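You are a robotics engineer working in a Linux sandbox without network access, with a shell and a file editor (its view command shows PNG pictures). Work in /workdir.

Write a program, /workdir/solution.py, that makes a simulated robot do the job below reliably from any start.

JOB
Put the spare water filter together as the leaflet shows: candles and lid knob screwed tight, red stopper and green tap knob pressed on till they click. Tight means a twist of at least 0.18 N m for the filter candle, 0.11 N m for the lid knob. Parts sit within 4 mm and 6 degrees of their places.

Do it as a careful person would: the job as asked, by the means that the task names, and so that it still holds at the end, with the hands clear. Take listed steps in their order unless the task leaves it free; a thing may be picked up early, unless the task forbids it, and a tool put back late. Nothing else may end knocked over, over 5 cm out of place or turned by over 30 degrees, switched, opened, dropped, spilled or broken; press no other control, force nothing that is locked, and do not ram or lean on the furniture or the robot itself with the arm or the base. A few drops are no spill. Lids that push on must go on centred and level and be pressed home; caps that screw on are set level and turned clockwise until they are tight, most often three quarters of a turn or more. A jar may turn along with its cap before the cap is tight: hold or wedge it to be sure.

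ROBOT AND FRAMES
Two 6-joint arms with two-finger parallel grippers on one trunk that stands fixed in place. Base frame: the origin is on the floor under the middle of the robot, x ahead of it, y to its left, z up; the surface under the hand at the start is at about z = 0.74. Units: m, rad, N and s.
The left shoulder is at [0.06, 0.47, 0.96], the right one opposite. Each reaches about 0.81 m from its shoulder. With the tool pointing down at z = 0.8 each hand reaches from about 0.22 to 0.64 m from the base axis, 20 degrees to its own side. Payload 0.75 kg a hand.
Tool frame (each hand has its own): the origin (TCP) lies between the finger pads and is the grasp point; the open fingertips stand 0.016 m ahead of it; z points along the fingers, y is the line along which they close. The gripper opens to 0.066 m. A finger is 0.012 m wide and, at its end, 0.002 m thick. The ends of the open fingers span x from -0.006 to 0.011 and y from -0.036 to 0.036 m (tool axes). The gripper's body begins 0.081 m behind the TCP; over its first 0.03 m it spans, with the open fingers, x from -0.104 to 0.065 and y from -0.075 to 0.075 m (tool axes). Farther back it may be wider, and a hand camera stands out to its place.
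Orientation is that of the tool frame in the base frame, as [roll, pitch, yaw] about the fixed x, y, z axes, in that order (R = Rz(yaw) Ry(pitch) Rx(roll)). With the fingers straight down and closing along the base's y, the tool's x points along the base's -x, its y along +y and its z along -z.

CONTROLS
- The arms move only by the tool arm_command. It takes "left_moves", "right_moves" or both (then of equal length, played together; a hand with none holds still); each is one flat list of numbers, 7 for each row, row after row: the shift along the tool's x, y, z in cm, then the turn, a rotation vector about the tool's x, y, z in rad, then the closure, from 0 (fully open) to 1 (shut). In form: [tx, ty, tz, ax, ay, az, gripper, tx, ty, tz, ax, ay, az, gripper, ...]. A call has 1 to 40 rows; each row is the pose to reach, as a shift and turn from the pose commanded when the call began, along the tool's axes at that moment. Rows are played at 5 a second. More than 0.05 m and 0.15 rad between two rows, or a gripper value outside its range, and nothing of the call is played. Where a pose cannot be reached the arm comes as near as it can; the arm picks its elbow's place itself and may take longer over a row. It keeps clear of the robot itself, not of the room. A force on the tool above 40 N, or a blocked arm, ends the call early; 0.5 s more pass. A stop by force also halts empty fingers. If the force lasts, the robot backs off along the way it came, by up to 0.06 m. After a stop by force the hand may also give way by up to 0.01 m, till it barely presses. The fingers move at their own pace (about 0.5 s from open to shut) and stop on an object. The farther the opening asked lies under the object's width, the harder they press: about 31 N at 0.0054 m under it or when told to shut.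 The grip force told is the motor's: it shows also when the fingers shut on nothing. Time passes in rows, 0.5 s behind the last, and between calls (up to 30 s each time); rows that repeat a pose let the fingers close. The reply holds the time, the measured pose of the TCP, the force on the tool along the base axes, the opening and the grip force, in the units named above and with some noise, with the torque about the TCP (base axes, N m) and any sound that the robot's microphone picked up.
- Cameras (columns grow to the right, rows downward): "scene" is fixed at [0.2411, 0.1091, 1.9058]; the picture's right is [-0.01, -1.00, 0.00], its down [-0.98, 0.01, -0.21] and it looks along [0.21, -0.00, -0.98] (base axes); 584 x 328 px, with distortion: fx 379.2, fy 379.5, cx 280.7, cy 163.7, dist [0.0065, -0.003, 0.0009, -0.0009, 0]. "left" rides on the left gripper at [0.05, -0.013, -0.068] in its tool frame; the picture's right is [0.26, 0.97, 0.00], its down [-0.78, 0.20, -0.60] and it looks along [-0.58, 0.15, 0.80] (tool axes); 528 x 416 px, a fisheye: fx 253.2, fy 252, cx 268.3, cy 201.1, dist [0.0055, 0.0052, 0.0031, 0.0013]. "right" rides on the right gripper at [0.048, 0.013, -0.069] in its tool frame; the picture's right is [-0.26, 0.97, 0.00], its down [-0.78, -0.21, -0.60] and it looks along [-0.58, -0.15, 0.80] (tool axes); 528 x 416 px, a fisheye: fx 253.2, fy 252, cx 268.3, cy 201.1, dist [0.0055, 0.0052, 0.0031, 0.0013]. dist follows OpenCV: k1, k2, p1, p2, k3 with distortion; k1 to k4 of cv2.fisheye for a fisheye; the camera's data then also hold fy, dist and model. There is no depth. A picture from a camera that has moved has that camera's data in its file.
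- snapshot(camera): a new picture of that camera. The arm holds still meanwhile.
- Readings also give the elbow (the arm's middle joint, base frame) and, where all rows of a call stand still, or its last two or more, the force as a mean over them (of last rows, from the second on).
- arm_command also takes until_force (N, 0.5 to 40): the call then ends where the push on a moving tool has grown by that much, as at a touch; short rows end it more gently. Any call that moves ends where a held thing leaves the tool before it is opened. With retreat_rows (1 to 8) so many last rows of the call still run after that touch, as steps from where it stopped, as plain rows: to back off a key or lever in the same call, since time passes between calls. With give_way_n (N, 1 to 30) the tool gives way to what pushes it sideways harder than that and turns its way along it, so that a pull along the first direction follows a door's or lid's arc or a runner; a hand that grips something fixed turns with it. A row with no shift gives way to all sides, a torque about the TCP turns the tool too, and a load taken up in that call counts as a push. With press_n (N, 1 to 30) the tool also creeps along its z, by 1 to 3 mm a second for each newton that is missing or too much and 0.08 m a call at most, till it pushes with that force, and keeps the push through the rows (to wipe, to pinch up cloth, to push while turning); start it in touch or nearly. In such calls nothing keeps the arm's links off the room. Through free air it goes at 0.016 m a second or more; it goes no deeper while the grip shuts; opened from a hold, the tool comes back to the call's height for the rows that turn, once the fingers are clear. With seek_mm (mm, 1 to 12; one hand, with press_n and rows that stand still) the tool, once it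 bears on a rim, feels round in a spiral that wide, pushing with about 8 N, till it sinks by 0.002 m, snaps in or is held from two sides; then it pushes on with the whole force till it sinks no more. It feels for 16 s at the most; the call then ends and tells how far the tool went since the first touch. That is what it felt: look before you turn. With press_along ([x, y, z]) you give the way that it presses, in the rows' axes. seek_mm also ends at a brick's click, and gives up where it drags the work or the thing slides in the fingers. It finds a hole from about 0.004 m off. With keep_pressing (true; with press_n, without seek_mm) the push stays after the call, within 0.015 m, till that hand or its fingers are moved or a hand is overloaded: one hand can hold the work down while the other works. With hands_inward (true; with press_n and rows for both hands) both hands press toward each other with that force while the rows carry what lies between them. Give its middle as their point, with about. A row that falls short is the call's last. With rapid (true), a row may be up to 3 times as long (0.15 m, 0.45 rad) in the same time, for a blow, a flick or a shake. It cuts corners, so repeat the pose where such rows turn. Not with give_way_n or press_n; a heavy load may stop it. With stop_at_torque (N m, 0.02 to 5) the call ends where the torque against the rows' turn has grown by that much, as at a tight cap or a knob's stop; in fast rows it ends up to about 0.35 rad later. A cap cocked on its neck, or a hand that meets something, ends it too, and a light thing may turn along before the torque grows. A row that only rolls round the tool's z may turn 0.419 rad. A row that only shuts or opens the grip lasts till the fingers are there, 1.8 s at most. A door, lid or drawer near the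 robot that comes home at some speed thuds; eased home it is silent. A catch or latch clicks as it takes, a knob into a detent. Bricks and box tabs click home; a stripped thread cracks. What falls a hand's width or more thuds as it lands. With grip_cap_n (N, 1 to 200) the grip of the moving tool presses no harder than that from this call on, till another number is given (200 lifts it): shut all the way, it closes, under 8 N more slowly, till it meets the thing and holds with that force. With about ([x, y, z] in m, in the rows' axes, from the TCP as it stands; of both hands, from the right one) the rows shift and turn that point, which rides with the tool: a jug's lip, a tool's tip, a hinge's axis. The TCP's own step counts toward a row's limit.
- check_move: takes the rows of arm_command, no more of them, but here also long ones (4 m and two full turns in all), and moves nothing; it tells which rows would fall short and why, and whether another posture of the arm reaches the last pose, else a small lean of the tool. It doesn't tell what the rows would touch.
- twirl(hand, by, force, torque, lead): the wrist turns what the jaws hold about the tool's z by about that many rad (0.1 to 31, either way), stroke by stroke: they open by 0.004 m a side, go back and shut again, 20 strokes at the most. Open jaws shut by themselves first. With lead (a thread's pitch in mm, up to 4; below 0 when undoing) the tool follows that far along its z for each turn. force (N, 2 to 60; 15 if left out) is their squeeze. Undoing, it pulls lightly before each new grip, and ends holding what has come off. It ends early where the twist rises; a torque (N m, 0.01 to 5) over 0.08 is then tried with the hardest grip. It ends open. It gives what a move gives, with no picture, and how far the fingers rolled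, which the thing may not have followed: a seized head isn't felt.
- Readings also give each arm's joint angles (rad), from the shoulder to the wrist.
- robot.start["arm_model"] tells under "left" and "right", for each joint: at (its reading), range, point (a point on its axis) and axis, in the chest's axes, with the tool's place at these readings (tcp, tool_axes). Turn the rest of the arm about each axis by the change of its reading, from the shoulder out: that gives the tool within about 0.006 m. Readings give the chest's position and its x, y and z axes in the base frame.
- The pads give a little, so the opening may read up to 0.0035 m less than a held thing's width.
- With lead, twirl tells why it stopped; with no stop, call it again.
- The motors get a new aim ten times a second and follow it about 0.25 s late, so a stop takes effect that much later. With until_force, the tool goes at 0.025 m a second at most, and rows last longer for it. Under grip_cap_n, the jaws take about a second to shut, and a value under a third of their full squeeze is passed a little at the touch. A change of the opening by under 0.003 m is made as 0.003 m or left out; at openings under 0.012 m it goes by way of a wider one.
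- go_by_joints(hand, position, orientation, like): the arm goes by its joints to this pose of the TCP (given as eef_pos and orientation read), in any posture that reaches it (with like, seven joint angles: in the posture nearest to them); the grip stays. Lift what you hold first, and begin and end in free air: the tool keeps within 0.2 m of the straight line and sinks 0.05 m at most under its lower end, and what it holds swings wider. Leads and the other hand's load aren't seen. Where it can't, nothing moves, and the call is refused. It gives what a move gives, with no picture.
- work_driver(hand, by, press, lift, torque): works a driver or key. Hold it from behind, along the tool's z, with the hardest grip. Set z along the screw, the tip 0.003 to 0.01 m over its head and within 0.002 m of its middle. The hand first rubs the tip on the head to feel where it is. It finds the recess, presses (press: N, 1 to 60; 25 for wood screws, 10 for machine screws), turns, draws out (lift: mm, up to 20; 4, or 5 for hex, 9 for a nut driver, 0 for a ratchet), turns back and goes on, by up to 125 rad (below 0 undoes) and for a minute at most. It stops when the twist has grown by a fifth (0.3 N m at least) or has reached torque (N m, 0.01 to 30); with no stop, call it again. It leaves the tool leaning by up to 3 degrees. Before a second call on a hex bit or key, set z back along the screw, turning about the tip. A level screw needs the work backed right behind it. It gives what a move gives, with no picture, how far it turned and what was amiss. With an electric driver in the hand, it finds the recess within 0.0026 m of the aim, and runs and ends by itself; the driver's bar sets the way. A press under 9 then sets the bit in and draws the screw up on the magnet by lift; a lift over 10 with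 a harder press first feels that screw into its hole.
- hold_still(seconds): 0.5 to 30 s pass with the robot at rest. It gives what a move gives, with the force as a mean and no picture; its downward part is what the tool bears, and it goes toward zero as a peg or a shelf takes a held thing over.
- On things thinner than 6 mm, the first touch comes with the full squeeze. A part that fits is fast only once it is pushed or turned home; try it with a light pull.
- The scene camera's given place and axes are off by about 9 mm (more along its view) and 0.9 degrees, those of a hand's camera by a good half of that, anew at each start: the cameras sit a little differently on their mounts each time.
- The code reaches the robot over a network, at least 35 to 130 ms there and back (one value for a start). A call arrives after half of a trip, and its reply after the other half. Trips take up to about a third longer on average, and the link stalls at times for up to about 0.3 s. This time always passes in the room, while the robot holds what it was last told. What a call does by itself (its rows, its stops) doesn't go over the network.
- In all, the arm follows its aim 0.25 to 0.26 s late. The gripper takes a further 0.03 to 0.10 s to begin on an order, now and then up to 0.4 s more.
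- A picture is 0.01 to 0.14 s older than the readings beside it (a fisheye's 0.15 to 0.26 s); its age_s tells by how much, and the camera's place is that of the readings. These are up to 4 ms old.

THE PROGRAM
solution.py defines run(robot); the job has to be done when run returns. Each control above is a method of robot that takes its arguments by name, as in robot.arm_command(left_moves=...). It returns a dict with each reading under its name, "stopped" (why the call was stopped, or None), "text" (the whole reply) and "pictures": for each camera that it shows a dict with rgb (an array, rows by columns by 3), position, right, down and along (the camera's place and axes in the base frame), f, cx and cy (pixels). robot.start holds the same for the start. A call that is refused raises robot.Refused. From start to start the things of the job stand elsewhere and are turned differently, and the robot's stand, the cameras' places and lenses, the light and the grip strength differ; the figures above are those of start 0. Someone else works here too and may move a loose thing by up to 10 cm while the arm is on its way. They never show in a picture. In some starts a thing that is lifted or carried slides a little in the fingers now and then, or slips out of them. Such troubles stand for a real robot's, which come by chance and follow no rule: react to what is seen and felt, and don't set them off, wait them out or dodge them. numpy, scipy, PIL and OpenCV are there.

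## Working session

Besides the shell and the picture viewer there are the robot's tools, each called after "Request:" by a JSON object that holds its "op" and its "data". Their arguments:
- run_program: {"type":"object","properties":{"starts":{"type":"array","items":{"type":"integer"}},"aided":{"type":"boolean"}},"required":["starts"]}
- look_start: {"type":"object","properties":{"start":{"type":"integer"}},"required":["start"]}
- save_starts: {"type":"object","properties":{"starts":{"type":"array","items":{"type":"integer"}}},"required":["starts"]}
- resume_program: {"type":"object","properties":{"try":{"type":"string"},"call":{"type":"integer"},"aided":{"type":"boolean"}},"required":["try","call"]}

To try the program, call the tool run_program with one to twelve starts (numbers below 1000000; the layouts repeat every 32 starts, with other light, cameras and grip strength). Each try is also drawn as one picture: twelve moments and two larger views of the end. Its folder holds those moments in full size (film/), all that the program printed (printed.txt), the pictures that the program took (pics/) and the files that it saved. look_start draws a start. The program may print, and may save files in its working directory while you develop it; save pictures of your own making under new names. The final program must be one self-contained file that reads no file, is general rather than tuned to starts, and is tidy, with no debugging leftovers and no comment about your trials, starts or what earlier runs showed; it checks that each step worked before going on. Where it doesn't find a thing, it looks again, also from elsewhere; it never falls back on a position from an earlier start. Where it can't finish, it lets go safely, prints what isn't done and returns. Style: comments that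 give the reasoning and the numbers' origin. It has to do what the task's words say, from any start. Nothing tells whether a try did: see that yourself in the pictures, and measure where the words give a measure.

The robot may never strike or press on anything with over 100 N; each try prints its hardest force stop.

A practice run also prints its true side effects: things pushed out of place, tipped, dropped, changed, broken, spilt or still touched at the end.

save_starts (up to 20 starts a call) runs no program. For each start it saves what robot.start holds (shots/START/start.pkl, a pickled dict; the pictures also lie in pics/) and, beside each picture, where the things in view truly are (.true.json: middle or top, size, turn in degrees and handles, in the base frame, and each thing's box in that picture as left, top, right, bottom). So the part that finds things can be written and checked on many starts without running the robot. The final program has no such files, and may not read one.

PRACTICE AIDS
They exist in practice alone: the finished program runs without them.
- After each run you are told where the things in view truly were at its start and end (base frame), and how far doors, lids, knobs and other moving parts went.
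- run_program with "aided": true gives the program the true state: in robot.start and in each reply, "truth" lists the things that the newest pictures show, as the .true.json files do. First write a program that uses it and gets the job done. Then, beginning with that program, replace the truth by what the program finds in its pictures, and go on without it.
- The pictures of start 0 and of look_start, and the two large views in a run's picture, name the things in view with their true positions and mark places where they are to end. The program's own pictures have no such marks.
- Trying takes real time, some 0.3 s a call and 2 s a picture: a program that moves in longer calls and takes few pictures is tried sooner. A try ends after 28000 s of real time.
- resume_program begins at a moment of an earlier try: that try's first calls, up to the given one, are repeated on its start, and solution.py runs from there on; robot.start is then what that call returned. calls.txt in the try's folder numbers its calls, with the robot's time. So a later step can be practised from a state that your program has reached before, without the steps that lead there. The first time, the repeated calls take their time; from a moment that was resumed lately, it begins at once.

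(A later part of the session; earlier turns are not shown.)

```bash
cd /workdir && cat src/d_vision.py
```

```text
# ----------------------------------------------------------------------------
# Seeing. A thing is found by its colour, then its model's outline is fitted to the edges in the pictures.
# ----------------------------------------------------------------------------

def over(value, level, width):
    return np.clip(0.5 + 0.5 * (value - level) / width, 0, 1)


def every(*tests):
    return np.minimum.reduce(tests)


# Colours in u = log(red/green), v = log(blue/green) and l = mean log brightness, which shading leaves much alone.
# Each camera's cast is taken out by bringing the table's wood to WOOD.
WOOD = np.array([0.17, -0.31, 4.62])
COLOURS = {
    "sky": lambda u, v, l: every(over(v, 0.0, 0.06), over(-u, 0.08, 0.05), over(-v, -0.45, 0.08), over(l, 3.9, 0.2)),
    "blue": lambda u, v, l: every(over(v, 0.25, 0.2), over(v - u, 0.6, 0.2)),
    "wood": lambda u, v, l: every(over(u - v, 0.36, 0.06), over(-u, -0.32, 0.05), over(l, 3.6, 0.2)),
    "cream": lambda u, v, l: every(over(v - u, -0.34, 0.07), over(u - v, 0.06, 0.07), over(l, 3.7, 0.2)),
    "white": lambda u, v, l: every(over(v - u, -0.25, 0.1), over(l, 4.1, 0.2), over(u, -0.12, 0.05)),
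    "candle": lambda u, v, l: np.maximum(COLOURS["white"](u, v, l + 0.4), COLOURS["blue"](u, v, l)),
    "black": lambda u, v, l: every(over(-l, -4.15, 0.2), over(v, -0.26, 0.08), over(-v, -0.3, 0.08), over(-u, -0.4, 0.1)),
    "hole": lambda u, v, l: every(over(-l, -4.2, 0.3), over(-v, -0.1, 0.1)),
    "finger": lambda u, v, l: every(over(-l, -4.6, 0.2), over(v, -0.16, 0.08), over(u, -0.2, 0.06), over(-v, -0.25, 0.08)),
    "red": lambda u, v, l: over(u + v / 2, 0.38, 0.15),
    "brass": lambda u, v, l: over(-v, 0.3, 0.15),
    "green": lambda u, v, l: every(over(-u, 0.15, 0.2), over(-v, 0.2, 0.1)),
}


def sample(image, pixels):
    flat = np.ascontiguousarray(pixels.reshape(-1, pixels.shape[-2], 2), np.float32)
    values = cv2.remap(image, flat, None, cv2.INTER_LINEAR, borderMode=cv2.BORDER_REPLICATE)
    return values.reshape(pixels.shape[:-1] + image.shape[2:])


class View:
    """A hand camera's picture, with the posture in which it was taken."""

    def __init__(self, arm, picture):
        self.arm, self.lens, self.opening = arm, picture, arm.width
        u, _, vt = np.linalg.svd(np.stack([picture["right"], picture["down"], picture["along"]], 1))
        self.q = arm.ideal_ik(pose(picture["position"], u @ vt) @ inv(GIVEN_MOUNT[arm.side]))
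        self.rgb = cv2.GaussianBlur(picture["rgb"].astype(np.float32), (0, 0), 0.7)
        log = np.log(self.rgb + 6)
        u, v, l = log[..., 0] - log[..., 1], log[..., 2] - log[..., 1], log.mean(2)
        wood = (u - v > 0.35) & (l > 3.8) & (u > 0.05) & (u < 0.35)
        if wood.sum() > 15000:
            arm.cast = np.array([np.median(channel[wood]) for channel in (u, v, l)]) - WOOD
        self.log = log
        self.uvl = [channel - np.float32(cast) for channel, cast in zip((u, v, l), arm.cast)]
        self.likeness = {}
        self.nudge = np.eye(4)
        self.mask_fingers()

    @property
    def camera(self):
        return self.nudge @ self.arm.fk(self.q) @ self.arm.mount

    def seen_from(self, thing):
        """A thing's pose in the camera's frame."""
        return inv(self.arm.mount if thing.arm is self.arm else self.camera) @ thing.T

    def like(self, colour):
        if colour not in self.likeness:
            self.likeness[colour] = COLOURS[colour](*self.uvl).astype(np.float32)
        return self.likeness[colour]

    def project(self, points):
        """Camera frame to pixels, by OpenCV's fisheye model."""
        lens, k = self.lens, self.lens["dist"]
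        r = np.hypot(points[..., 0], points[..., 1]) + 1e-12
        t = np.minimum(np.arctan2(r, points[..., 2]), 1.5)
        s = t * t
        scale = t * (1 + s * (k[0] + s * (k[1] + s * (k[2] + s * k[3])))) / r
        return np.stack([lens["f"] * scale * points[..., 0] + lens["cx"],
                         lens["fy"] * scale * points[..., 1] + lens["cy"]], -1)

    def mask_fingers(self):
        """`fingers` is 1 on the fingers; `usable` is 1 inside the lens's circle and clear of them."""
        mask = np.zeros(self.rgb.shape[:2], np.uint8)
        corners = finger_corners(self.opening, 2)
        rings = np.stack([corners, (corners + np.roll(corners, -1, 2)) / 2], 3).reshape(2, -1, 8, 3)
        for finger in np.round(16 * self.project(apply(inv(self.arm.mount), rings))).astype(np.int32):
            for a, b in zip(finger, finger[1:]):
                for k in range(8):
                    cv2.fillConvexPoly(mask, cv2.convexHull(np.array([a[k], a[k - 1], b[k], b[k - 1]])), 1, 8, 4)
        rows, columns = np.indices(mask.shape)
        self.lit = (np.hypot(columns - self.lens["cx"], rows - self.lens["cy"]) < 268).astype(np.float32)
        self.lit[:4] = self.lit[-4:] = self.lit[:, :4] = self.lit[:, -4:] = 0
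        self.fingers = mask.astype(np.float32)
        self.usable = self.lit * (1 - cv2.dilate(mask, np.ones((7, 7), np.uint8)))

    def open_ground(self, world):
        """`usable` without what the tall things cover."""
        mask = self.usable.copy()
        for thing in world:
            if thing.kind in (CROCK, CHAMBER) and thing.arm is None:
                points = apply(self.seen_from(thing), thing.kind.solids[0].skin(15 * MM))
                if points[:, 2].min() > 0:
                    cv2.fillConvexPoly(mask, cv2.convexHull(self.project(points).astype(np.int32)), 0)
        return mask

    def outline(self, thing, others):
        """The visible stretches of a thing's marks: (colour, points, outward directions) in the camera's frame."""
        T = self.seen_from(thing)
        middle = apply(T, thing.kind.middle)
        size = np.arcsin(min(1, thing.kind.reach / norm(middle)))
        if angle_between(middle, UP) > 1.05 + size:
            return []
        covers = [(inv(T), thing.kind)]
        for other in others:
            if other is not thing and other.arm in (None, self.arm):
                U = self.seen_from(other)
                there = apply(U, other.kind.middle)
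                if (norm(there) - other.kind.reach < norm(middle) + thing.kind.reach
                        and angle_between(there, middle) < size + np.arcsin(min(1, other.kind.reach / norm(there)))):
                    covers.append((inv(U), other.kind))
        stretches = []
        for mark in thing.marks:
            points, outward = mark.outline(inv(T)[:3, 3], max(1.5 * MM, 0.018 * norm(middle)))
            points, outward = apply(T, points), outward @ T[:3, :3].T
            clear = points + 0.8 * MM * (outward - unit(points))
            seen = np.ones(len(points), bool)
            for back, kind in covers:
                for solid in kind.solids:
                    seen[seen] = ~solid.hides(apply(back, clear[seen]), back[:3, 3])
            if seen.sum() > 2:
                stretches.append((mark.colour, points[seen], outward[seen]))
        return stretches

    def finger_outline(self):
        """The same for the fingers' own edges, which show where the camera sits on the hand."""
        corners = apply(inv(self.arm.mount), finger_corners(self.opening, 4)[:, :21])
        points = ((corners[:, 1:] + corners[:, :-1]) / 2).reshape(-1, 3)
        normal = unit(np.cross(np.diff(corners, axis=1).reshape(-1, 3), points))
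        ahead, behind = (sample(self.fingers, self.project(points + s * normal * norm(points)[:, None]))
                         for s in (0.01, -0.01))
        rim = abs(ahead - behind) > 0.9
        return [("finger", points[rim], (normal * np.sign(behind - ahead)[:, None])[rim])]

    def edges(self, colour, points, outward, reach):
        """Search across the outline, `reach` pixels either way, for where the colour ends.

        Returns how far out (pixels) the edge lies, how a point's shift changes that, and which points are in sight and
        which of those have an edge."""
        pixels = self.project(points)
        slopes = np.stack([(self.project(points + 1e-6 * e) - pixels) / 1e-6 for e in np.eye(3)], 2)
        along = np.einsum("nij,nj->ni", slopes, np.cross(unit(points), outward))
        normal = unit(along[:, ::-1] * [1, -1])
        normal *= np.sign(np.einsum("ni,nij,nj->n", normal, slopes, outward))[:, None]
        steps = np.arange(-reach - 4, reach + 4.01, 0.5)
        line = pixels[:, None] + steps[:, None] * normal[:, None]
        total = np.cumsum(np.c_[np.zeros(len(line)), sample(self.like(colour), line)], 1)
        j = np.arange(8, len(steps) - 8)
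        drop = (total[:, j] - total[:, j - 6] - total[:, j + 7] + total[:, j + 1]) / 6
        if reach < 6:
            # Stains, shade and odd backgrounds defeat the colour test, so close by any sharp change counts for half.
            log = sample(self.log, line)
            drop = np.maximum(drop, 0) + 0.5 * np.minimum(norm(log[:, j - 3] - log[:, j + 3]) / 0.5, 1)
        best = np.argmax(drop * (1 - 0.3 * (steps[j] / reach) ** 2), 1)
        rows = np.arange(len(line))
        # The colour test says which edge it is; the steepest change of the raw colour says where exactly.
        profile = sample(self.rgb, line[rows[:, None], j[best][:, None] + np.arange(-8, 9)])
        shade = np.einsum("nkc,nc->nk", profile, profile[:, 2:5].mean(1) - profile[:, 12:15].mean(1))
        slope = np.maximum(shade[:, 2:-4] - shade[:, 4:-2], 0)
        slope = np.maximum(slope - 0.5 * slope.max(1, keepdims=True), 0)
        offset = steps[j[best]] + 0.5 * (slope @ np.arange(-5, 6)) / (slope.sum(1) + 1e-6)
        usable = self.lit if colour == "finger" else self.usable
        in_sight = sample(usable, pixels) > 0.99
        found = in_sight & (drop[rows, best] > 0.4) & (sample(usable, pixels + offset[:, None] * normal) > 0.99)
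        return offset, np.einsum("ni,nij->nj", normal, slopes), in_sight, found

    def equations(self, stretches, reach):
        """Weighted normal equations for a small motion (in the camera's frame) that takes an outline to its edges."""
        H, g, counts = np.zeros((6, 6)), np.zeros(6), np.zeros(2)
        for colour, points, outward in stretches:
            offset, slope, in_sight, found = self.edges(colour, points, outward, reach)
            J = np.c_[slope, np.cross(points, slope)]
            # Neighbouring edge points err alike (facets, shading), so each counts as good to 1.2 pixels only.
            scale = max(0.8, reach / 4)
            weight = found / (1 + (offset / scale) ** 2) / (1.5 * scale) ** 2
            H += J.T @ (J * weight[:, None])
            g += J.T @ (weight * offset)
            counts += in_sight.sum(), (found & (abs(offset) < 2)).sum()
        return H, g, counts


def carry(T):
    """The 6x6 matrix that takes a small motion from the frame T into the frame in which T is given."""
    R, p = T[:3, :3], T[:3, 3]
    return np.block([[R, np.cross(p, R.T).T], [np.zeros((3, 3)), R]])


# How far things may lie from where they are expected (standard deviations of shift and turn).
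ON_TABLE = np.array([0.03, 0.03, 0.3 * MM, 0.002, 0.002, 0.5])
# How far an arm's joint offsets, base and camera mount lie from the ideal (the task's figures for readings and
# cameras), and how far a single posture lies from what these explain.
ARM_SPREAD = np.r_[0.015, 0.015, 0.015, 0.05, 0.05, 0.05, millimetres(9, 3, 3), [0.005] * 3, millimetres(3, 3, 5.5),
                   [0.006] * 3]
POSTURE_SPREAD = np.r_[[0.3 * MM] * 3, [0.0012] * 3]


def adjust(views, spreads, world, reaches, arms=()):
    """Least squares for the poses of the things in `spreads`, and for the calibration of `arms`, over all views.

    `spreads` maps each thing to its freedom: along and about the axes of the base frame (of the tool, if it is held),
    at its middle. Returns for each thing how many outline points are in sight and how many of them lie on an edge."""
    things = list(spreads)
    prior = np.concatenate([spreads[t] for t in things] + [POSTURE_SPREAD] * len(views) + [ARM_SPREAD] * len(arms))
    slot = {item: slice(6 * k, 6 * k + 6) for k, item in enumerate(things + list(views))}
    slot.update({arm: slice(6 * len(slot) + 18 * k, 6 * len(slot) + 18 * k + 18) for k, arm in enumerate(arms)})
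    x = np.zeros(len(prior))
    for arm in arms:
        x[slot[arm]] = np.r_[arm.offsets, untwist(shift(*-arm.shoulder) @ arm.base @ shift(*arm.shoulder)),
                             untwist(inv(GIVEN_MOUNT[arm.side]) @ arm.mount)]
    first = {thing: (thing.T, shift(*thing.middle)) for thing in things}
    for view in views:
        view.nudge = np.eye(4)
    for reach in reaches:
        H, g = np.diag(prior ** -2.0), -x / prior**2
        counts = {thing: np.zeros(2) for thing in things}
        for view in views:
            arm, camera = view.arm, view.camera
            # How the parameters move what the camera sees: by its mount (all), and by the arm (what isn't in the hand).
            by_mount, by_arm = np.zeros((2, 6, len(x)))
            by_arm[:, slot[view]] = -carry(inv(camera) @ shift(*camera[:3, 3]))
            if arm in arms:
                joints = zip(arm.chain(view.q + arm.offsets), (5, 4, 4, 5, 4, 5), (arm.sign, 1, 1, arm.sign, 1, arm.sign))
                turns = np.array([sign * carry(inv(camera) @ arm.base @ T)[:, axis] for T, axis, sign in joints]).T
                by_arm[:, slot[arm]][:, :12] = -np.c_[turns, carry(inv(camera) @ shift(*arm.shoulder))]
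                by_mount[:, slot[arm]][:, 12:] = -np.eye(6)
                h, b, _ = view.equations(view.finger_outline(), reach)
                share = 2 / len(views)  # the fingers look the same in every view
                H += share * by_mount.T @ h @ by_mount
                g += share * by_mount.T @ b
            for thing in things:
                h, b, count = view.equations(view.outline(thing, world), reach)
                if count[0]:
                    A = by_mount + (by_arm if thing.arm is None else 0)
                    A[:, slot[thing]] = carry(inv(camera if thing.arm is None else arm.mount) @ shift(*thing.middle))
                    H += A.T @ h @ A
                    g += A.T @ b
                    counts[thing] += count
        x += np.linalg.solve(H, g)
        for thing, (T, centre) in first.items():
            thing.T = centre @ twist(x[slot[thing]]) @ inv(centre) @ T
        for arm in arms:
            values = x[slot[arm]]
            arm.offsets = values[:6].copy()
            arm.base = shift(*arm.shoulder) @ twist(values[6:12]) @ shift(*-arm.shoulder)
            arm.mount = GIVEN_MOUNT[arm.side] @ twist(values[12:])
        for view in views:
            centre = shift(*(view.arm.fk(view.q) @ view.arm.mount)[:3, 3])
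            view.nudge = centre @ twist(x[slot[view]]) @ inv(centre)
            if arms:
                view.mask_fingers()
    return counts


def match(views, thing, world, span=0.0, step=MM):
    """Shift a thing over the table to where its colour best fills its outline and ends there. Returns that score, which
    is about 0.7 for a thing in plain sight and 0 for none, and notes on the thing how many outline points are in sight."""
    line = np.arange(-round(span / step), round(span / step) + 1) * step
    shifts = np.stack(np.meshgrid(line, line, [0]), -1).reshape(-1, 3)
    total, weight = np.zeros((2, len(shifts)))
    for view in views:
        moves = shifts @ view.camera[:3, :3]
        for colour, points, outward in view.outline(thing, world):
            # Samples on both sides of the outline, out to a step or to 3 pixels.
            depth = np.array([-1, -0.5, 0.5, 1])[:, None, None] * max(step, 0.012 * norm(points[0]))
            pixels = view.project(points + depth * outward + moves[:, None, None])
            like, usable = sample(view.like(colour), pixels), sample(view.usable, pixels).min(1)
            inside, outside = like[:, :2].mean(1), like[:, 2:].mean(1)
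            total += (usable * (inside - np.minimum(outside, inside + 0.3))).sum(1)
            weight += usable.sum(1)
    scores = total / (weight + 10 + 0.1 * weight.max())
    thing.T, thing.in_sight = shift(*shifts[scores.argmax()]) @ thing.T, weight[scores.argmax()]
    return scores.max()


def find_turn(views, thing, world):
    """Turn a round thing till its keys lie on their colour. Returns the score there."""
    start, thing.marks = thing.T, thing.kind.keys
    turns, scores = start @ spin("z", np.arange(0, 360, 6) * DEG), []
    for thing.T in turns:
        scores.append(match(views, thing, world, step=2.5 * MM))
    thing.T, thing.marks = turns[np.argmax(scores)], thing.kind.marks + thing.kind.keys
    return max(scores)


# The ground within the arms' reach, at the table's height, in cells of 4 mm.
CELL = 4 * MM
CELLS = np.stack(np.meshgrid(np.arange(0.1, 0.95, CELL), np.arange(-0.8, 0.8, CELL), [TABLE], indexing="ij"), -1)[:, :, 0]


def colour_map(views, colour, height, world=()):
    """For each cell, how much of the colour the views show at that height over it; near views count more."""
    total, weight = np.zeros((2,) + CELLS.shape[:2], np.float32)
    for view in views:
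        points = apply(inv(view.camera), CELLS + height * UP)
        pixels = view.project(points)
        w = sample(view.open_ground(world), pixels) * (0.25 / norm(points)) ** 2
        total += w * sample(view.like(colour), pixels)
        weight += w
    return total / (weight + 0.1)


def table_top(views):
    """For each cell, how far it lies inside the table's edge: that of the hull of the largest stretch of wood."""
    wood = cv2.morphologyEx((colour_map(views, "wood", 0) > 0.5).astype(np.uint8), cv2.MORPH_OPEN, np.ones((3, 3)))
    outlines = cv2.findContours(wood, cv2.RETR_EXTERNAL, cv2.CHAIN_APPROX_SIMPLE)[0]
    if not outlines:
        raise Trouble("the table is not to be seen")
    top = cv2.fillConvexPoly(0 * wood, cv2.convexHull(max(outlines, key=cv2.contourArea)), 1)
    return CELL * cv2.distanceTransform(np.pad(top, 1), cv2.DIST_L2, 5)[1:-1, 1:-1]


def blobs(values, radius):
    """A map that is high where a patch about that wide stands out from its surroundings."""
    size = radius / CELL
    return cv2.GaussianBlur(values, (0, 0), size / 2) - 0.7 * cv2.GaussianBlur(values, (0, 0), 2 * size)


def peaks(values, apart, count):
    """The cells with the highest values, at least `apart` from each other."""
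    values, found = values.copy(), []
    while len(found) < count and values.max() > 0.03:
        found.append(CELLS[np.unravel_index(values.argmax(), values.shape)])
        values[norm(CELLS - found[-1]) < apart] = 0
    return found


def nearest(views, place, count=8):
    """The views that have a place in sight from closest by."""
    def distance(view):
        point = apply(inv(view.camera), place)
        return norm(point) * (3 - 2 * sample(view.usable, view.project(point[None]))[0])
    return sorted(views, key=distance)[:count]


def search(views, kind, world, allowed, count=5, fit=True):
    """The likeliest places on the allowed cells for a thing of this kind, as (score, thing), the best first."""
    found = []
    for rest in kind.rests:
        middle = apply(rest, kind.middle * UP)
        height, radius = (kind.height, 6 * MM) if kind is HOLDER else (middle[2], min(kind.radius, 0.1))
        cells = (CELLS + max(height, 8 * MM) * UP).reshape(-1, 3)
        free = np.all([allowed.ravel()] + [other.distance(cells) > MM for other in world if other.arm is None], 0)
        values = blobs(colour_map(views, kind.marks[0].colour, height, world), radius) * free.reshape(allowed.shape)
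        yaws = np.arange(0, 360, 30) * DEG if rest[2, 2] < 0.9 else [0]
        if kind is LEAFLET:
            yaws = np.arange(-130, -49, 10) * DEG
        if kind is HOLDER:
            values, turned = holes_in_line(values)
        for cell in peaks(values, 1.5 * radius, count):
            if kind is HOLDER:
                yaws = turned.flat[norm(CELLS - cell).argmin()] + np.array([0, np.pi])
            close = nearest(views, cell)
            tries = [Thing(kind, shift(*cell) @ spin("z", yaw) @ shift(*-middle[:2]) @ rest) for yaw in yaws]
            scores = [match(close, thing, world, radius, radius / 5) for thing in tries]
            for k in np.argsort(scores)[::-1][:3]:
                if fit:
                    adjust(close, {tries[k]: ON_TABLE}, world, (12, 12, 6, 3) if kind.reach > 0.07 else (5, 4, 3))
                found.append((match(close, tries[k], world) if fit else scores[k], tries[k]))
    return sorted(found, key=lambda pair: -pair[0])


def holes_in_line(values):
    """From a map of dark spots: for each cell, how well it is the middle one of the holder's three, and along what."""
    values = np.maximum(values, 0)
    wide = cv2.dilate(values, np.ones((3, 3)))
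    yaws = np.arange(0, 180, 3) * DEG
    steps = np.round(np.c_[np.cos(yaws), np.sin(yaws)] * HOLDER_HOLES[2][0, 3] / CELL).astype(int)
    fits = np.array([np.cbrt(values * np.roll(wide, step, (0, 1)) * np.roll(wide, -step, (0, 1))) for step in steps])
    return fits.max(0), yaws[fits.argmax(0)]


def share_out(views, kinds, world, allowed, fit=True):
    """Find one thing for each entry of `kinds` and add it to the world. Where kinds look alike, a place goes to the
    one that fits it best. Returns the kinds that were not found."""
    wanted = list(kinds)
    found = [pair for kind in dict.fromkeys(kinds) for pair in search(views, kind, world, allowed, fit=fit)]
    for score, thing in sorted(found, key=lambda pair: -pair[0]):
        if thing.kind in wanted and score > 0.15 and not any(overlap(thing, other) for other in world):
            wanted.remove(thing.kind)
            world.append(thing)
    return wanted


def overlap(thing, other):
    """Whether two things that look alike are so close that they can only be one and the same."""
    alike = any({thing.kind, other.kind} <= group for group in ({SEAL, LID_KNOB}, {CANDLE, CARTRIDGE}))
    return alike and other.arm is None and norm(thing.middle - other.middle) < thing.kind.radius + 5 * MM


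def first_sight(views, arms):
    """Calibrate the arms and find all things in the survey's views. Returns the things, the kinds that are missing,
    and the table's map."""
    world, missing = [], []
    # The three big blue parts are plain to see even through uncalibrated arms, so they come first.
    table = table_top(views)
    for kind in (COLLAR, LID, CHAMBER):
        missing += share_out(views, [kind], world, table > 10 * MM, fit=False)
    adjust(views, dict.fromkeys(world, ON_TABLE), world, (30, 30, 20, 20, 12, 8, 5, 3), arms)
    table = table_top(views)
    missing += share_out(views, [CROCK, LEAFLET], world, table > 10 * MM)
    for crock in [thing for thing in world if thing.kind is CROCK]:
        find_turn(nearest(views, crock.middle), crock, world)
    for kinds in ([CANDLE, CANDLE, CARTRIDGE, TAP_KNOB, STOPPER], [SEAL, SEAL, LID_KNOB], [HOLDER]):
        missing += share_out(views, kinds, world, table > 10 * MM)
    adjust(views, {thing: ON_TABLE for thing in world if thing.kind is not LEAFLET}, world, (4, 3, 2), arms)
    return world, missing, table
```

```bash
cd /workdir && cat src/e_plan.py
```

```text
# ----------------------------------------------------------------------------
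# Planning: grasps, resting places, routes and the building site
# ----------------------------------------------------------------------------

# The gripper's body in the tool frame (rail, motor, camera, wrist), and the middle line of the forearm.
BODY = np.vstack([Block((-28, -75, -105), (28, 75, -78)).skin(12 * MM),
                  Block((-118, -25, -135), (-28, 25, -92)).skin(15 * MM),
                  Block((44, -36, -97), (66, 36, -68)).skin(12 * MM), cylinder(40, -220, -135).skin(18 * MM)])
FOREARM_LINE, FOREARM_RADIUS = np.linspace(0.1, FOREARM, 6)[:, None] * UP, 0.04
# The plate on which the arms stand ends here, toward the table and upward.
PLATE_FRONT, PLATE_TOP = 0.18, 0.84
FAR = 0.06  # beyond this a gap is simply wide
TIP_ROOM = 1.5 * MM  # kept between the fingertips and the table
PARK = np.array([-0.1, -0.55, 1.9, 0, 1.75, 0])
TURNS = spin("z", np.arange(0, 360, 15) * DEG)
LEANS = np.r_[0, np.outer([5, 10, 20, 30, 35, 40, 45, 50, 60, 75, 90], [1, -1]).ravel()] * DEG
STACK = Kind("filter", [cylinder(81, 0, 245)])  # the room that the finished filter takes
HOP = 3.0  # the cost of setting a thing down and taking it anew, in units of Arm.strain


class Hold:
    """How a kind of thing is held, in mm: the point `pad` (tool x, z) goes to this radius and height on the thing,
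    which is `width` thick there. The hand may lean about the line of closing; when seating, by `lean` degrees at most."""

    def __init__(self, radius, height, width, pad, lean):
        self.width, self.lean = width * MM, lean * DEG
        self.opening = min(self.width + 22 * MM, FULL_OPENING)
        self.release = min(self.width + 10 * MM, FULL_OPENING)
        sides = shift(y=np.unique([-radius, radius]) * MM, z=height * MM)
        points = (TURNS[:, None] @ sides).reshape(-1, 4, 4)
        # Tool poses in the thing's frame, by lean and by direction.
        self.grasps = points @ (spin("y", np.pi - LEANS) @ shift(-pad[0] * MM, 0, -pad[1] * MM))[:, None]


# Parts that are screwed lie on the tool's axis (pad x = 0) and are held without lean, so that the wrist can turn them.
HOLDS = {CROCK: Hold(75, 108, 6, (3, 2), 45), TAP_KNOB: Hold(0, 11, 23, (3, 6), 20),
         CARTRIDGE: Hold(0, 62, 44, (3, 3), 20), COLLAR: Hold(73.5, 14, 14.5, (3, 7), 30),
         CHAMBER: Hold(74, 84, 4, (3, 2), 30), STOPPER: Hold(0, 32, 14, (3, 8), 20), SEAL: Hold(0, 5.5, 36, (4, 11), 20),
         CANDLE: Hold(0, 66, 34.5, (0, 4), 0), LID: Hold(0, 27, 22.5, (3, 8), 30), LID_KNOB: Hold(0, 11, 31, (0, 6), 0)}


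def hand_points(opening):
    return np.vstack([finger_corners(opening, 3).reshape(-1, 3), BODY])


def lean_of(T):
    return np.arccos(np.clip(-T[..., 2, 2], -1, 1))


def off_table(T, opening):
    """Tool poses, raised as far as it takes to keep the fingertips off the table."""
    lowest = apply(T, finger_corners(opening, 1)[:, :3].reshape(-1, 3))[..., 2].min(-1)
    return shift(z=np.maximum(TABLE + TIP_ROOM - lowest, 0)) @ T


def gaps(points, things):
    """How far each point is from the things and from the robot's plate."""
    flat = points.reshape(-1, 3)
    gap = np.minimum(np.maximum(flat[:, 0] - PLATE_FRONT, flat[:, 2] - PLATE_TOP), FAR)
    for thing in things:
        offset = flat - thing.middle
        near = np.flatnonzero(np.einsum("ni,ni->n", offset, offset) < (thing.kind.reach + FAR) ** 2)
        if len(near):
            gap[near] = np.minimum(gap[near], thing.distance(flat[near]))
    return gap.reshape(points.shape[:-1])


def arm_gaps(arm, q, riding, things):
    """For each posture the gaps of the points that ride with the tool, and of the forearm; then the lowest height."""
    chain = arm.chain(q + arm.offsets)
    points, forearm = apply(arm.base @ chain[-1], riding), apply(arm.base @ chain[2], FOREARM_LINE)
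    to_trunk = np.maximum(norm((points - arm.shoulder)[..., :2]) - 0.1, points[..., 2] - arm.shoulder[2] - 0.05)
    return (np.c_[np.minimum(gaps(points, things), to_trunk), gaps(forearm, things) - FOREARM_RADIUS],
            points[..., 2].min(1) - TABLE)


def reach_cost(arm, T):
    """How good tool poses are for an arm. It must also reach 3 cm higher, close level, keep its body off the table and
    not lean so far that the camera looks over the work; and it had best point straight down."""
    cost = np.full(T.shape[:-2], np.inf)
    corners = [(-0.118, 0, -0.092), (-0.118, 0, -0.135), (0.066, 0, -0.068), (0.04, 0, -0.22)]
    ok = (abs(T[..., 2, 1]) < 0.15) & (T[..., 2, 0] > -0.75) & (apply(T, corners)[..., 2].min(-1) > TABLE + 0.012)
    T = T[ok]
    cost[ok] = (np.maximum(arm.strain(arm.ik(T)), arm.strain(arm.ik(shift(z=0.03) @ T)))
                + (lean_of(T) / (30 * DEG)) ** 2)
    return cost


def pose_cost(arm, T, opening, things):
    """reach_cost, plus a cost for all that comes within 1 cm of the hand, there or on the last 3 cm down."""
    cost = reach_cost(arm, T)
    for height in (0, 0.03):
        ok = np.isfinite(cost)
        if ok.any():
            gap, _ = arm_gaps(arm, arm.ik(shift(z=height) @ T[ok]), hand_points(opening), things)
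            cost[ok] += np.where(gap.min(1) > 0.5 * MM, 0.15 * (np.clip(1 - gap / 0.01, 0, 1) ** 3).sum(1), np.inf)
    return cost


def footprint(points):
    """The cells under the hull of these points."""
    cells = np.round((points[:, :2] - CELLS[0, 0, :2]) / CELL)[:, ::-1].astype(np.int32)
    return cv2.fillConvexPoly(np.zeros(CELLS.shape[:2], np.uint8), cv2.convexHull(cells), 1)


def room_beside(taken):
    return CELL * cv2.distanceTransform((taken == 0).astype(np.uint8), cv2.DIST_L2, 5)


def cell_of(place):
    index = np.round((place[..., :2] - CELLS[0, 0, :2]) / CELL).astype(int)
    return tuple(np.moveaxis(np.clip(index, 0, np.array(CELLS.shape[:2]) - 1), -1, 0))


class Seat:
    """Where a thing belongs: a pose in its carrier's frame (or the base frame). If keyed, its turn matters too."""

    def __init__(self, carrier, offset, keyed=False):
        self.carrier, self.offset, self.keyed = carrier, offset, keyed

    @property
    def T(self):
        return self.offset if self.carrier is None else self.carrier.T @ self.offset


class Planner:
    def __init__(self, arms):
        self.arms, self.world, self.table = arms, [], None

    def standing(self, *without):
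        return [thing for thing in self.world if thing.arm is None and thing not in without]

    def things(self, kind):
        return [thing for thing in self.world if thing.kind is kind]

    def costs_at(self, arm, thing, T, opening):
        """pose_cost of each grasp on the thing, were it to lie at T."""
        tools = off_table(T @ HOLDS[thing.kind].grasps, opening)
        return pose_cost(arm, tools, opening, self.standing(thing) + [Thing(thing.kind, T)])

    def resting_places(self, thing):
        """Seats where a thing can be set down: free spots on the table, and the holder's free holes if it has a stud."""
        kind, others = thing.kind, self.standing(thing)
        rest = shift(*-apply(kind.rests[0], kind.middle)[:2]) @ kind.rests[0]
        upright = rest[2, 2] > 0.9
        taken = sum(footprint(apply(other.T, other.kind.skin)) for other in others)
        room = np.minimum(room_beside(taken), self.table + (0.01 if upright else -0.01)) - (kind.radius if upright else kind.reach)
        step = 5 if upright else 9
        cells = CELLS[::step, ::step][((room > 0.03) & (CELLS[..., 0] < 0.62))[::step, ::step]]
        seats = [Seat(None, shift(*cell) @ turn @ rest) for cell in cells for turn in TURNS[::24 if upright else 3]]
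        for holder in [] if upright else self.things(HOLDER):
            holes = [Seat(holder, hole @ shift(z=-kind.stud)) for hole in HOLDER_HOLES]
            seats += [hole for hole in holes if gaps(hole.T[:3, 3] + np.array([[0, 0, 0.03]]),
                                                     self.standing(thing, holder)).min() > 0.025]
        return seats

    def next_move(self, thing, seat=None, takers=(), keep_clear=None):
        """The first move on the cheapest way of a thing to its seat, as (arm, tool pose, where it goes).

        One grasp does not always serve: a thing may have to change hands, or be stood up, so it may rest on the way.
        Without a seat, it is to end where one of the takers can take it from above and the map keep_clear allows it."""
        hold = HOLDS[thing.kind]
        pick = {arm: self.costs_at(arm, thing, thing.T, hold.opening) for arm in self.arms}
        finish = {arm: np.full(hold.grasps.shape[:2], np.inf) for arm in self.arms}
        if seat:
            fit = abs(LEANS) <= hold.lean + 1e-6
            for arm in self.arms:
                finish[arm][fit] = self.costs_at(arm, thing, seat.T, hold.release)[fit]
        options = [(pick[arm] + (finish[arm] if seat and seat.keyed else finish[arm].min(1, keepdims=True)), arm, seat)
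                   for arm in self.arms]
        if min(total.min() for total, _, _ in options) > HOP + 1:
            options += self.detours(thing, pick, finish, takers, keep_clear)
        total, arm, target = min(options, key=lambda option: option[0].min())
        if not np.isfinite(total.min()):
            raise Trouble(f"no way was found to take the {thing.name} where it has to go")
        grasp = hold.grasps[np.unravel_index(total.argmin(), total.shape)]
        return arm, off_table(thing.T @ grasp, hold.opening), target

    def detours(self, thing, pick, finish, takers, keep_clear):
        """Options for next_move that lead by way of a resting place. A thing is round, so all that a grasp carries from
        one place to the next is its lean, and the cost from each place on comes out of a few rounds of minima."""
        hold, places = HOLDS[thing.kind], self.resting_places(thing)
        if not places:
            return []
        poses = np.array([place.T for place in places])
        tools = poses[:, None, None] @ hold.grasps[:, ::1 if poses[0, 2, 2] < 0.9 else 3]
        detour = norm(poses[:, :2, 3] - thing.middle[:2])[:, None]
        cost = {arm: reach_cost(arm, tools).min(2) + detour for arm in self.arms}
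        stay = np.full(len(places), np.inf)
        if takers:
            allowed = keep_clear[cell_of(apply(poses, thing.kind.middle))] > thing.kind.reach + 0.015
            stay[allowed] = np.min([cost[arm][allowed, 0] for arm in takers], 0)
        checked = np.zeros(len(places), bool)
        for _ in range(25):
            onward = stay
            for _ in range(3):
                carried = {arm: np.minimum(finish[arm].min(1), HOP + (cost[arm] + onward[:, None]).min(0)) for arm in cost}
                onward = np.min([stay] + [(cost[arm] + carried[arm]).min(1) for arm in cost], 0)
            totals = [HOP + (pick[arm].min(1) + cost[arm]).min(1) + onward for arm in cost]
            side, k = np.unravel_index(np.argmin(totals), np.shape(totals))
            if checked[k] or not np.isfinite(totals[side][k]):
                break
            # So far that place was judged by reach alone; now its neighbours count too.
            checked[k] = True
            for arm in cost:
                cost[arm][k] = self.costs_at(arm, thing, poses[k], hold.opening).min(1) + detour[k]
            if np.isfinite(stay[k]):
                stay[k] = min(cost[arm][k, 0] for arm in takers)
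        arm = self.arms[side]
        return [(HOP + pick[arm] + cost[arm][k][:, None] + onward[k], arm, places[k])]

    def seating_turn(self, arm, seat):
        """The seat, turned about its axis as suits the arm and its present hold best."""
        thing = arm.held
        turns = np.eye(4)[None] if seat.keyed or seat.T[2, 2] < 0.9 else spin("z", np.arange(0, 360, 5) * DEG)
        cost = pose_cost(arm, seat.T @ turns @ inv(thing.T), HOLDS[thing.kind].release, self.standing())
        if not np.isfinite(cost.min()):
            return None
        return Seat(seat.carrier, seat.offset @ turns[cost.argmin()], seat.keyed)

    def column(self, arm, T):
        """Postures from T upward in steps of 2.5 cm; where reach runs out, the hand leans away from the shoulder."""
        outward = np.arctan2(*(T[:2, 3] - arm.shoulder[:2])[::-1])
        leans = shift(*T[:3, 3]) @ spin("z", outward) @ spin("y", -np.arange(0, 50, 2.5) * DEG) @ spin("z", -outward)
        q = arm.ik(shift(z=np.arange(0, 0.23, 0.025))[:, None] @ leans @ shift(*-T[:3, 3]) @ T)
        strain = arm.strain(q) + 0.1 * np.arange(len(leans))
        postures = [q[0, 0]]
        for level, costs in zip(q[1:], strain[1:]):
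            if not np.isfinite(costs.min()) or abs(level[costs.argmin()] - postures[-1]).max() > 0.6:
                break
            postures.append(level[costs.argmin()])
        return np.array(postures)

    def route(self, arm, goal):
        """A way to the tool pose goal as three lines of postures: up, across and down."""
        things, riding = self.standing(), hand_points(arm.width)
        if arm.held:
            skin = arm.held.kind.skin
            riding = np.vstack([riding, apply(arm.held.T, skin[::len(skin) // 400 + 1])])

        def across(a, b):
            """The cost of a straight line of postures. It keeps 2 cm from things, as the arm trails and sags by about
            1 cm, and if long stays 11 cm over the table, above all that somebody may have moved unseen."""
            length = norm(np.diff(apply(arm.fk(np.linspace(a, b, 9)), BODY[::40]), axis=0)).max(1).sum()
            gap, height = arm_gaps(arm, np.linspace(a, b, int(length / 0.012) + 2), riding, things)
            need = min(0.02, 0.002 + length / 4)
            if min(gap.min(), height.min()) < need / 3:
                return np.inf
            return length + 50 * max(need - gap.min(), 0) + 10 * max(min(0.11, length / 2) - height.min(), 0)

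        ends = []
        for T in (arm.tool, goal):
            postures = self.column(arm, T)
            gap = arm_gaps(arm, postures, riding, things)[0].min(1)
            blocked = np.flatnonzero(gap < min(gap[0], 2 * MM) - 1.5 * MM)
            ends.append(postures[:blocked[0]] if len(blocked) else postures)
        up, down = ends
        best = (np.inf, 0, 0, [])
        for i, j in sorted(np.ndindex(len(up), len(down)), key=sum):
            if 0.025 * (i + j) + norm(arm.fk(up[i])[:3, 3] - arm.fk(down[j])[:3, 3]) < best[0] - 0.05:
                best = min(best, (0.025 * (i + j) + across(up[i], down[j]), i, j, []))
        if best[0] > 1.2:
            # No good straight line: try by way of a posture that is drawn in and high.
            for share, (shoulder, elbow, pitch) in ((s, p) for s in (0.5, 0, 1) for p in ((-0.5, 1.6, 1.6), (-0.7, 1.4, 1.7))):
                via = up[-1] + share * (down[-1] - up[-1])
                via[1:5] = shoulder, elbow, 0, pitch
                cost = 0.025 * (len(up) + len(down)) + across(up[-1], via) + across(via, down[-1])
                if cost < best[0]:
                    best = (cost, len(up) - 1, len(down) - 1, [via])
        cost, i, j, via = best
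        if not np.isfinite(cost):
            raise Trouble(f"the {arm.side} arm has no free way")
        return up[1:i + 1], np.array(via + [down[j]]), down[:j][::-1]

    def viewpoint(self, place, distance=0.13, arms=None, unlike=()):
        """An arm and a tool pose from which a place shows ahead of the fingers, from another side than `unlike` views."""
        leans = np.concatenate([np.eye(4)[None]] + [TURNS[::2] @ spin("y", a * DEG) for a in (15, 30, 45)])
        axes = (leans[:, None] @ spin("y", np.pi) @ TURNS[::2]).reshape(-1, 4, 4)
        tools = np.concatenate([shift(*place) @ axes @ shift(-0.02, 0, -distance - more) for more in (0, 0.06)])
        options = []
        for arm in arms or self.arms:
            q, eyes = arm.ik(tools), (tools @ arm.mount)[:, :3, 3]
            cost = (arm.strain(q) + (angle_between(eyes - place, UP) / (30 * DEG)) ** 2 + 8 * norm(eyes - place)
                    + 0.1 * abs(q - arm.q).sum(1) + 0.5 * (abs(arm.q - PARK).max() < 0.1))
            for view in unlike:
                cost += 4 * np.exp(-(angle_between(eyes - place, view.camera[:3, 3] - place) / (20 * DEG)) ** 2)
            for k in np.argsort(np.nan_to_num(cost, nan=np.inf))[:40]:
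                if np.isfinite(cost[k]):
                    gap, height = arm_gaps(arm, q[k][None], hand_points(FULL_OPENING), self.standing())
                    hidden = any(solid.hides(apply(inv(thing.T), place[None]), apply(inv(thing.T), eyes[k]))[0]
                                 for thing in self.standing() if thing.distance(place[None])[0] > 2 * MM
                                 for solid in thing.kind.solids)
                    if min(gap.min(), height[0] - 0.02) > 0.02:
                        options.append((cost[k] + 5 * hidden, arm, tools[k]))
        if not options:
            return None
        return min(options, key=lambda option: option[0])[1:]

    def in_the_way(self, crock, site):
        """The things that must move before the crock is drawn to the site, each with the arms that are to take it
        later and a map of where it may go: those on the crock's way, and those the finished filter would put out of reach."""
        room, stack = self.swept(crock, site), [Thing(STACK, shift(*site))]
        found = []
        for thing in self.standing(crock):
            if thing.kind in HOLDS:
                hold = HOLDS[thing.kind]
                # The lid knob needs the right arm, which alone can point down over the site.
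                takers = self.arms if thing.kind in (TAP_KNOB, CARTRIDGE, COLLAR, LID) else self.arms[1:]
                tools = off_table(thing.T @ hold.grasps, hold.opening)
                early = thing.kind in (TAP_KNOB, CARTRIDGE, COLLAR, CHAMBER)
                now = min(pose_cost(arm, tools, hold.opening, []).min() for arm in self.arms)
                later = min(pose_cost(arm, tools, hold.opening, [] if early else stack).min() for arm in takers)
                if room[footprint(apply(thing.T, thing.kind.skin)) > 0].min(initial=1) < 0.012 or later > now + 2:
                    aside = np.minimum(room, norm(CELLS - site) - 0.17)
                    found.append((thing, takers, aside * ((CELLS[..., 1] < site[1]) | (len(takers) > 1))))
        return sorted(found, key=lambda entry: entry[0].kind is not LID_KNOB)[::-1]

    def swept(self, crock, site):
        """For each cell, its distance from the ground over which the crock and its tap slide to the site."""
        taken = 0
        for solids in (crock.kind.solids[:1], TAP):
            skin = apply(crock.T, np.vstack([solid.skin(20 * MM) for solid in solids]))
            taken = taken | footprint(np.vstack([skin, skin + site - crock.T[:3, 3] * [1, 1, 0] - TABLE * UP]))
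        return room_beside(taken)

    def choose_site(self, crock):
        """Where to build. A hand that points down reaches 0.55 m at the height of the lid knob, and the sockets lie 3 cm
        off the middle, so the site should be within 0.49 m of the right shoulder, and then as near the left as can be."""
        peg = apply(crock.T, PEG[:3, 3]) - crock.T[:3, 3]
        right, left = (norm((CELLS - SHOULDER[side])[..., :2]) for side in ("right", "left"))
        cost = (np.maximum(right - 0.47, 0) / 0.025) ** 2 + (np.maximum(left - 0.57, 0) / 0.05) ** 2
        cost[(self.table < CROCK.radius + 5 * MM) | (CELLS[..., 0] < PLATE_FRONT + max(0.11, 0.045 - peg[0]))] = np.inf
        prints = {thing: footprint(apply(thing.T, thing.kind.skin)) > 0 for thing in self.standing(crock)}
        options = []
        for k in np.argsort(cost[::2, ::2], None)[:150]:
            site, total = CELLS[::2, ::2].reshape(-1, 3)[k], cost[::2, ::2].flat[k]
            room = self.swept(crock, site)
            for thing, cells in prints.items():
                gap = room[cells].min(initial=1)
                if thing.kind in HOLDS:
                    total += (gap < 0.012) * (3 if thing.kind.reach > 0.07 else 1)
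                else:
                    total += np.inf if gap < 0.008 else max(0.035 - gap, 0) / 0.01
            options.append((total, k))
        total, k = min(options)
        if not np.isfinite(total):
            raise Trouble("there is no room to build within the arms' reach")
        return CELLS[::2, ::2].reshape(-1, 3)[k]

    def drag_leg(self, crock, site):
        """An arm, its grasp and the shift that brings the crock farthest toward the site. The grasp is on the leading
        side of the rim, so that the crock trails straight behind it."""
        way, hold = (site - crock.T[:3, 3]) * [1, 1, 0], HOLDS[CROCK]
        leading = hold.grasps[abs(LEANS) <= hold.lean + 1e-6]
        leading = leading[(abs(leading[..., 1, 1]) > 0.999) & (leading[..., 1, 3] > 0)]  # those on the +y side
        headings = np.arctan2(way[1], way[0]) - np.pi / 2 + np.array([0, 8, -8]) * DEG
        tools = (shift(*crock.T[:3, 3]) @ spin("z", headings)[:, None] @ leading).reshape(-1, 4, 4)
        shares, options = np.linspace(0, 1, 11), []
        for arm in self.arms:
            cost = np.array([pose_cost(arm, shift(*way * share) @ tools, hold.opening, self.standing(crock))
                             for share in shares])
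            cost += np.repeat([0, 0.5, 0.5], len(leading))
            worst = np.maximum.accumulate(cost) + 40 * norm(way) * (1 - shares[:, None]) + HOP * (shares[:, None] < 1)
            step, k = np.unravel_index(worst[1:].argmin(), worst[1:].shape)
            options.append((worst[step + 1, k], arm, tools[k], way * shares[step + 1]))
        cost, arm, tool, leg = min(options, key=lambda option: option[0])
        if not np.isfinite(cost):
            raise Trouble("no arm can draw the crock nearer")
        return arm, tool, leg
```

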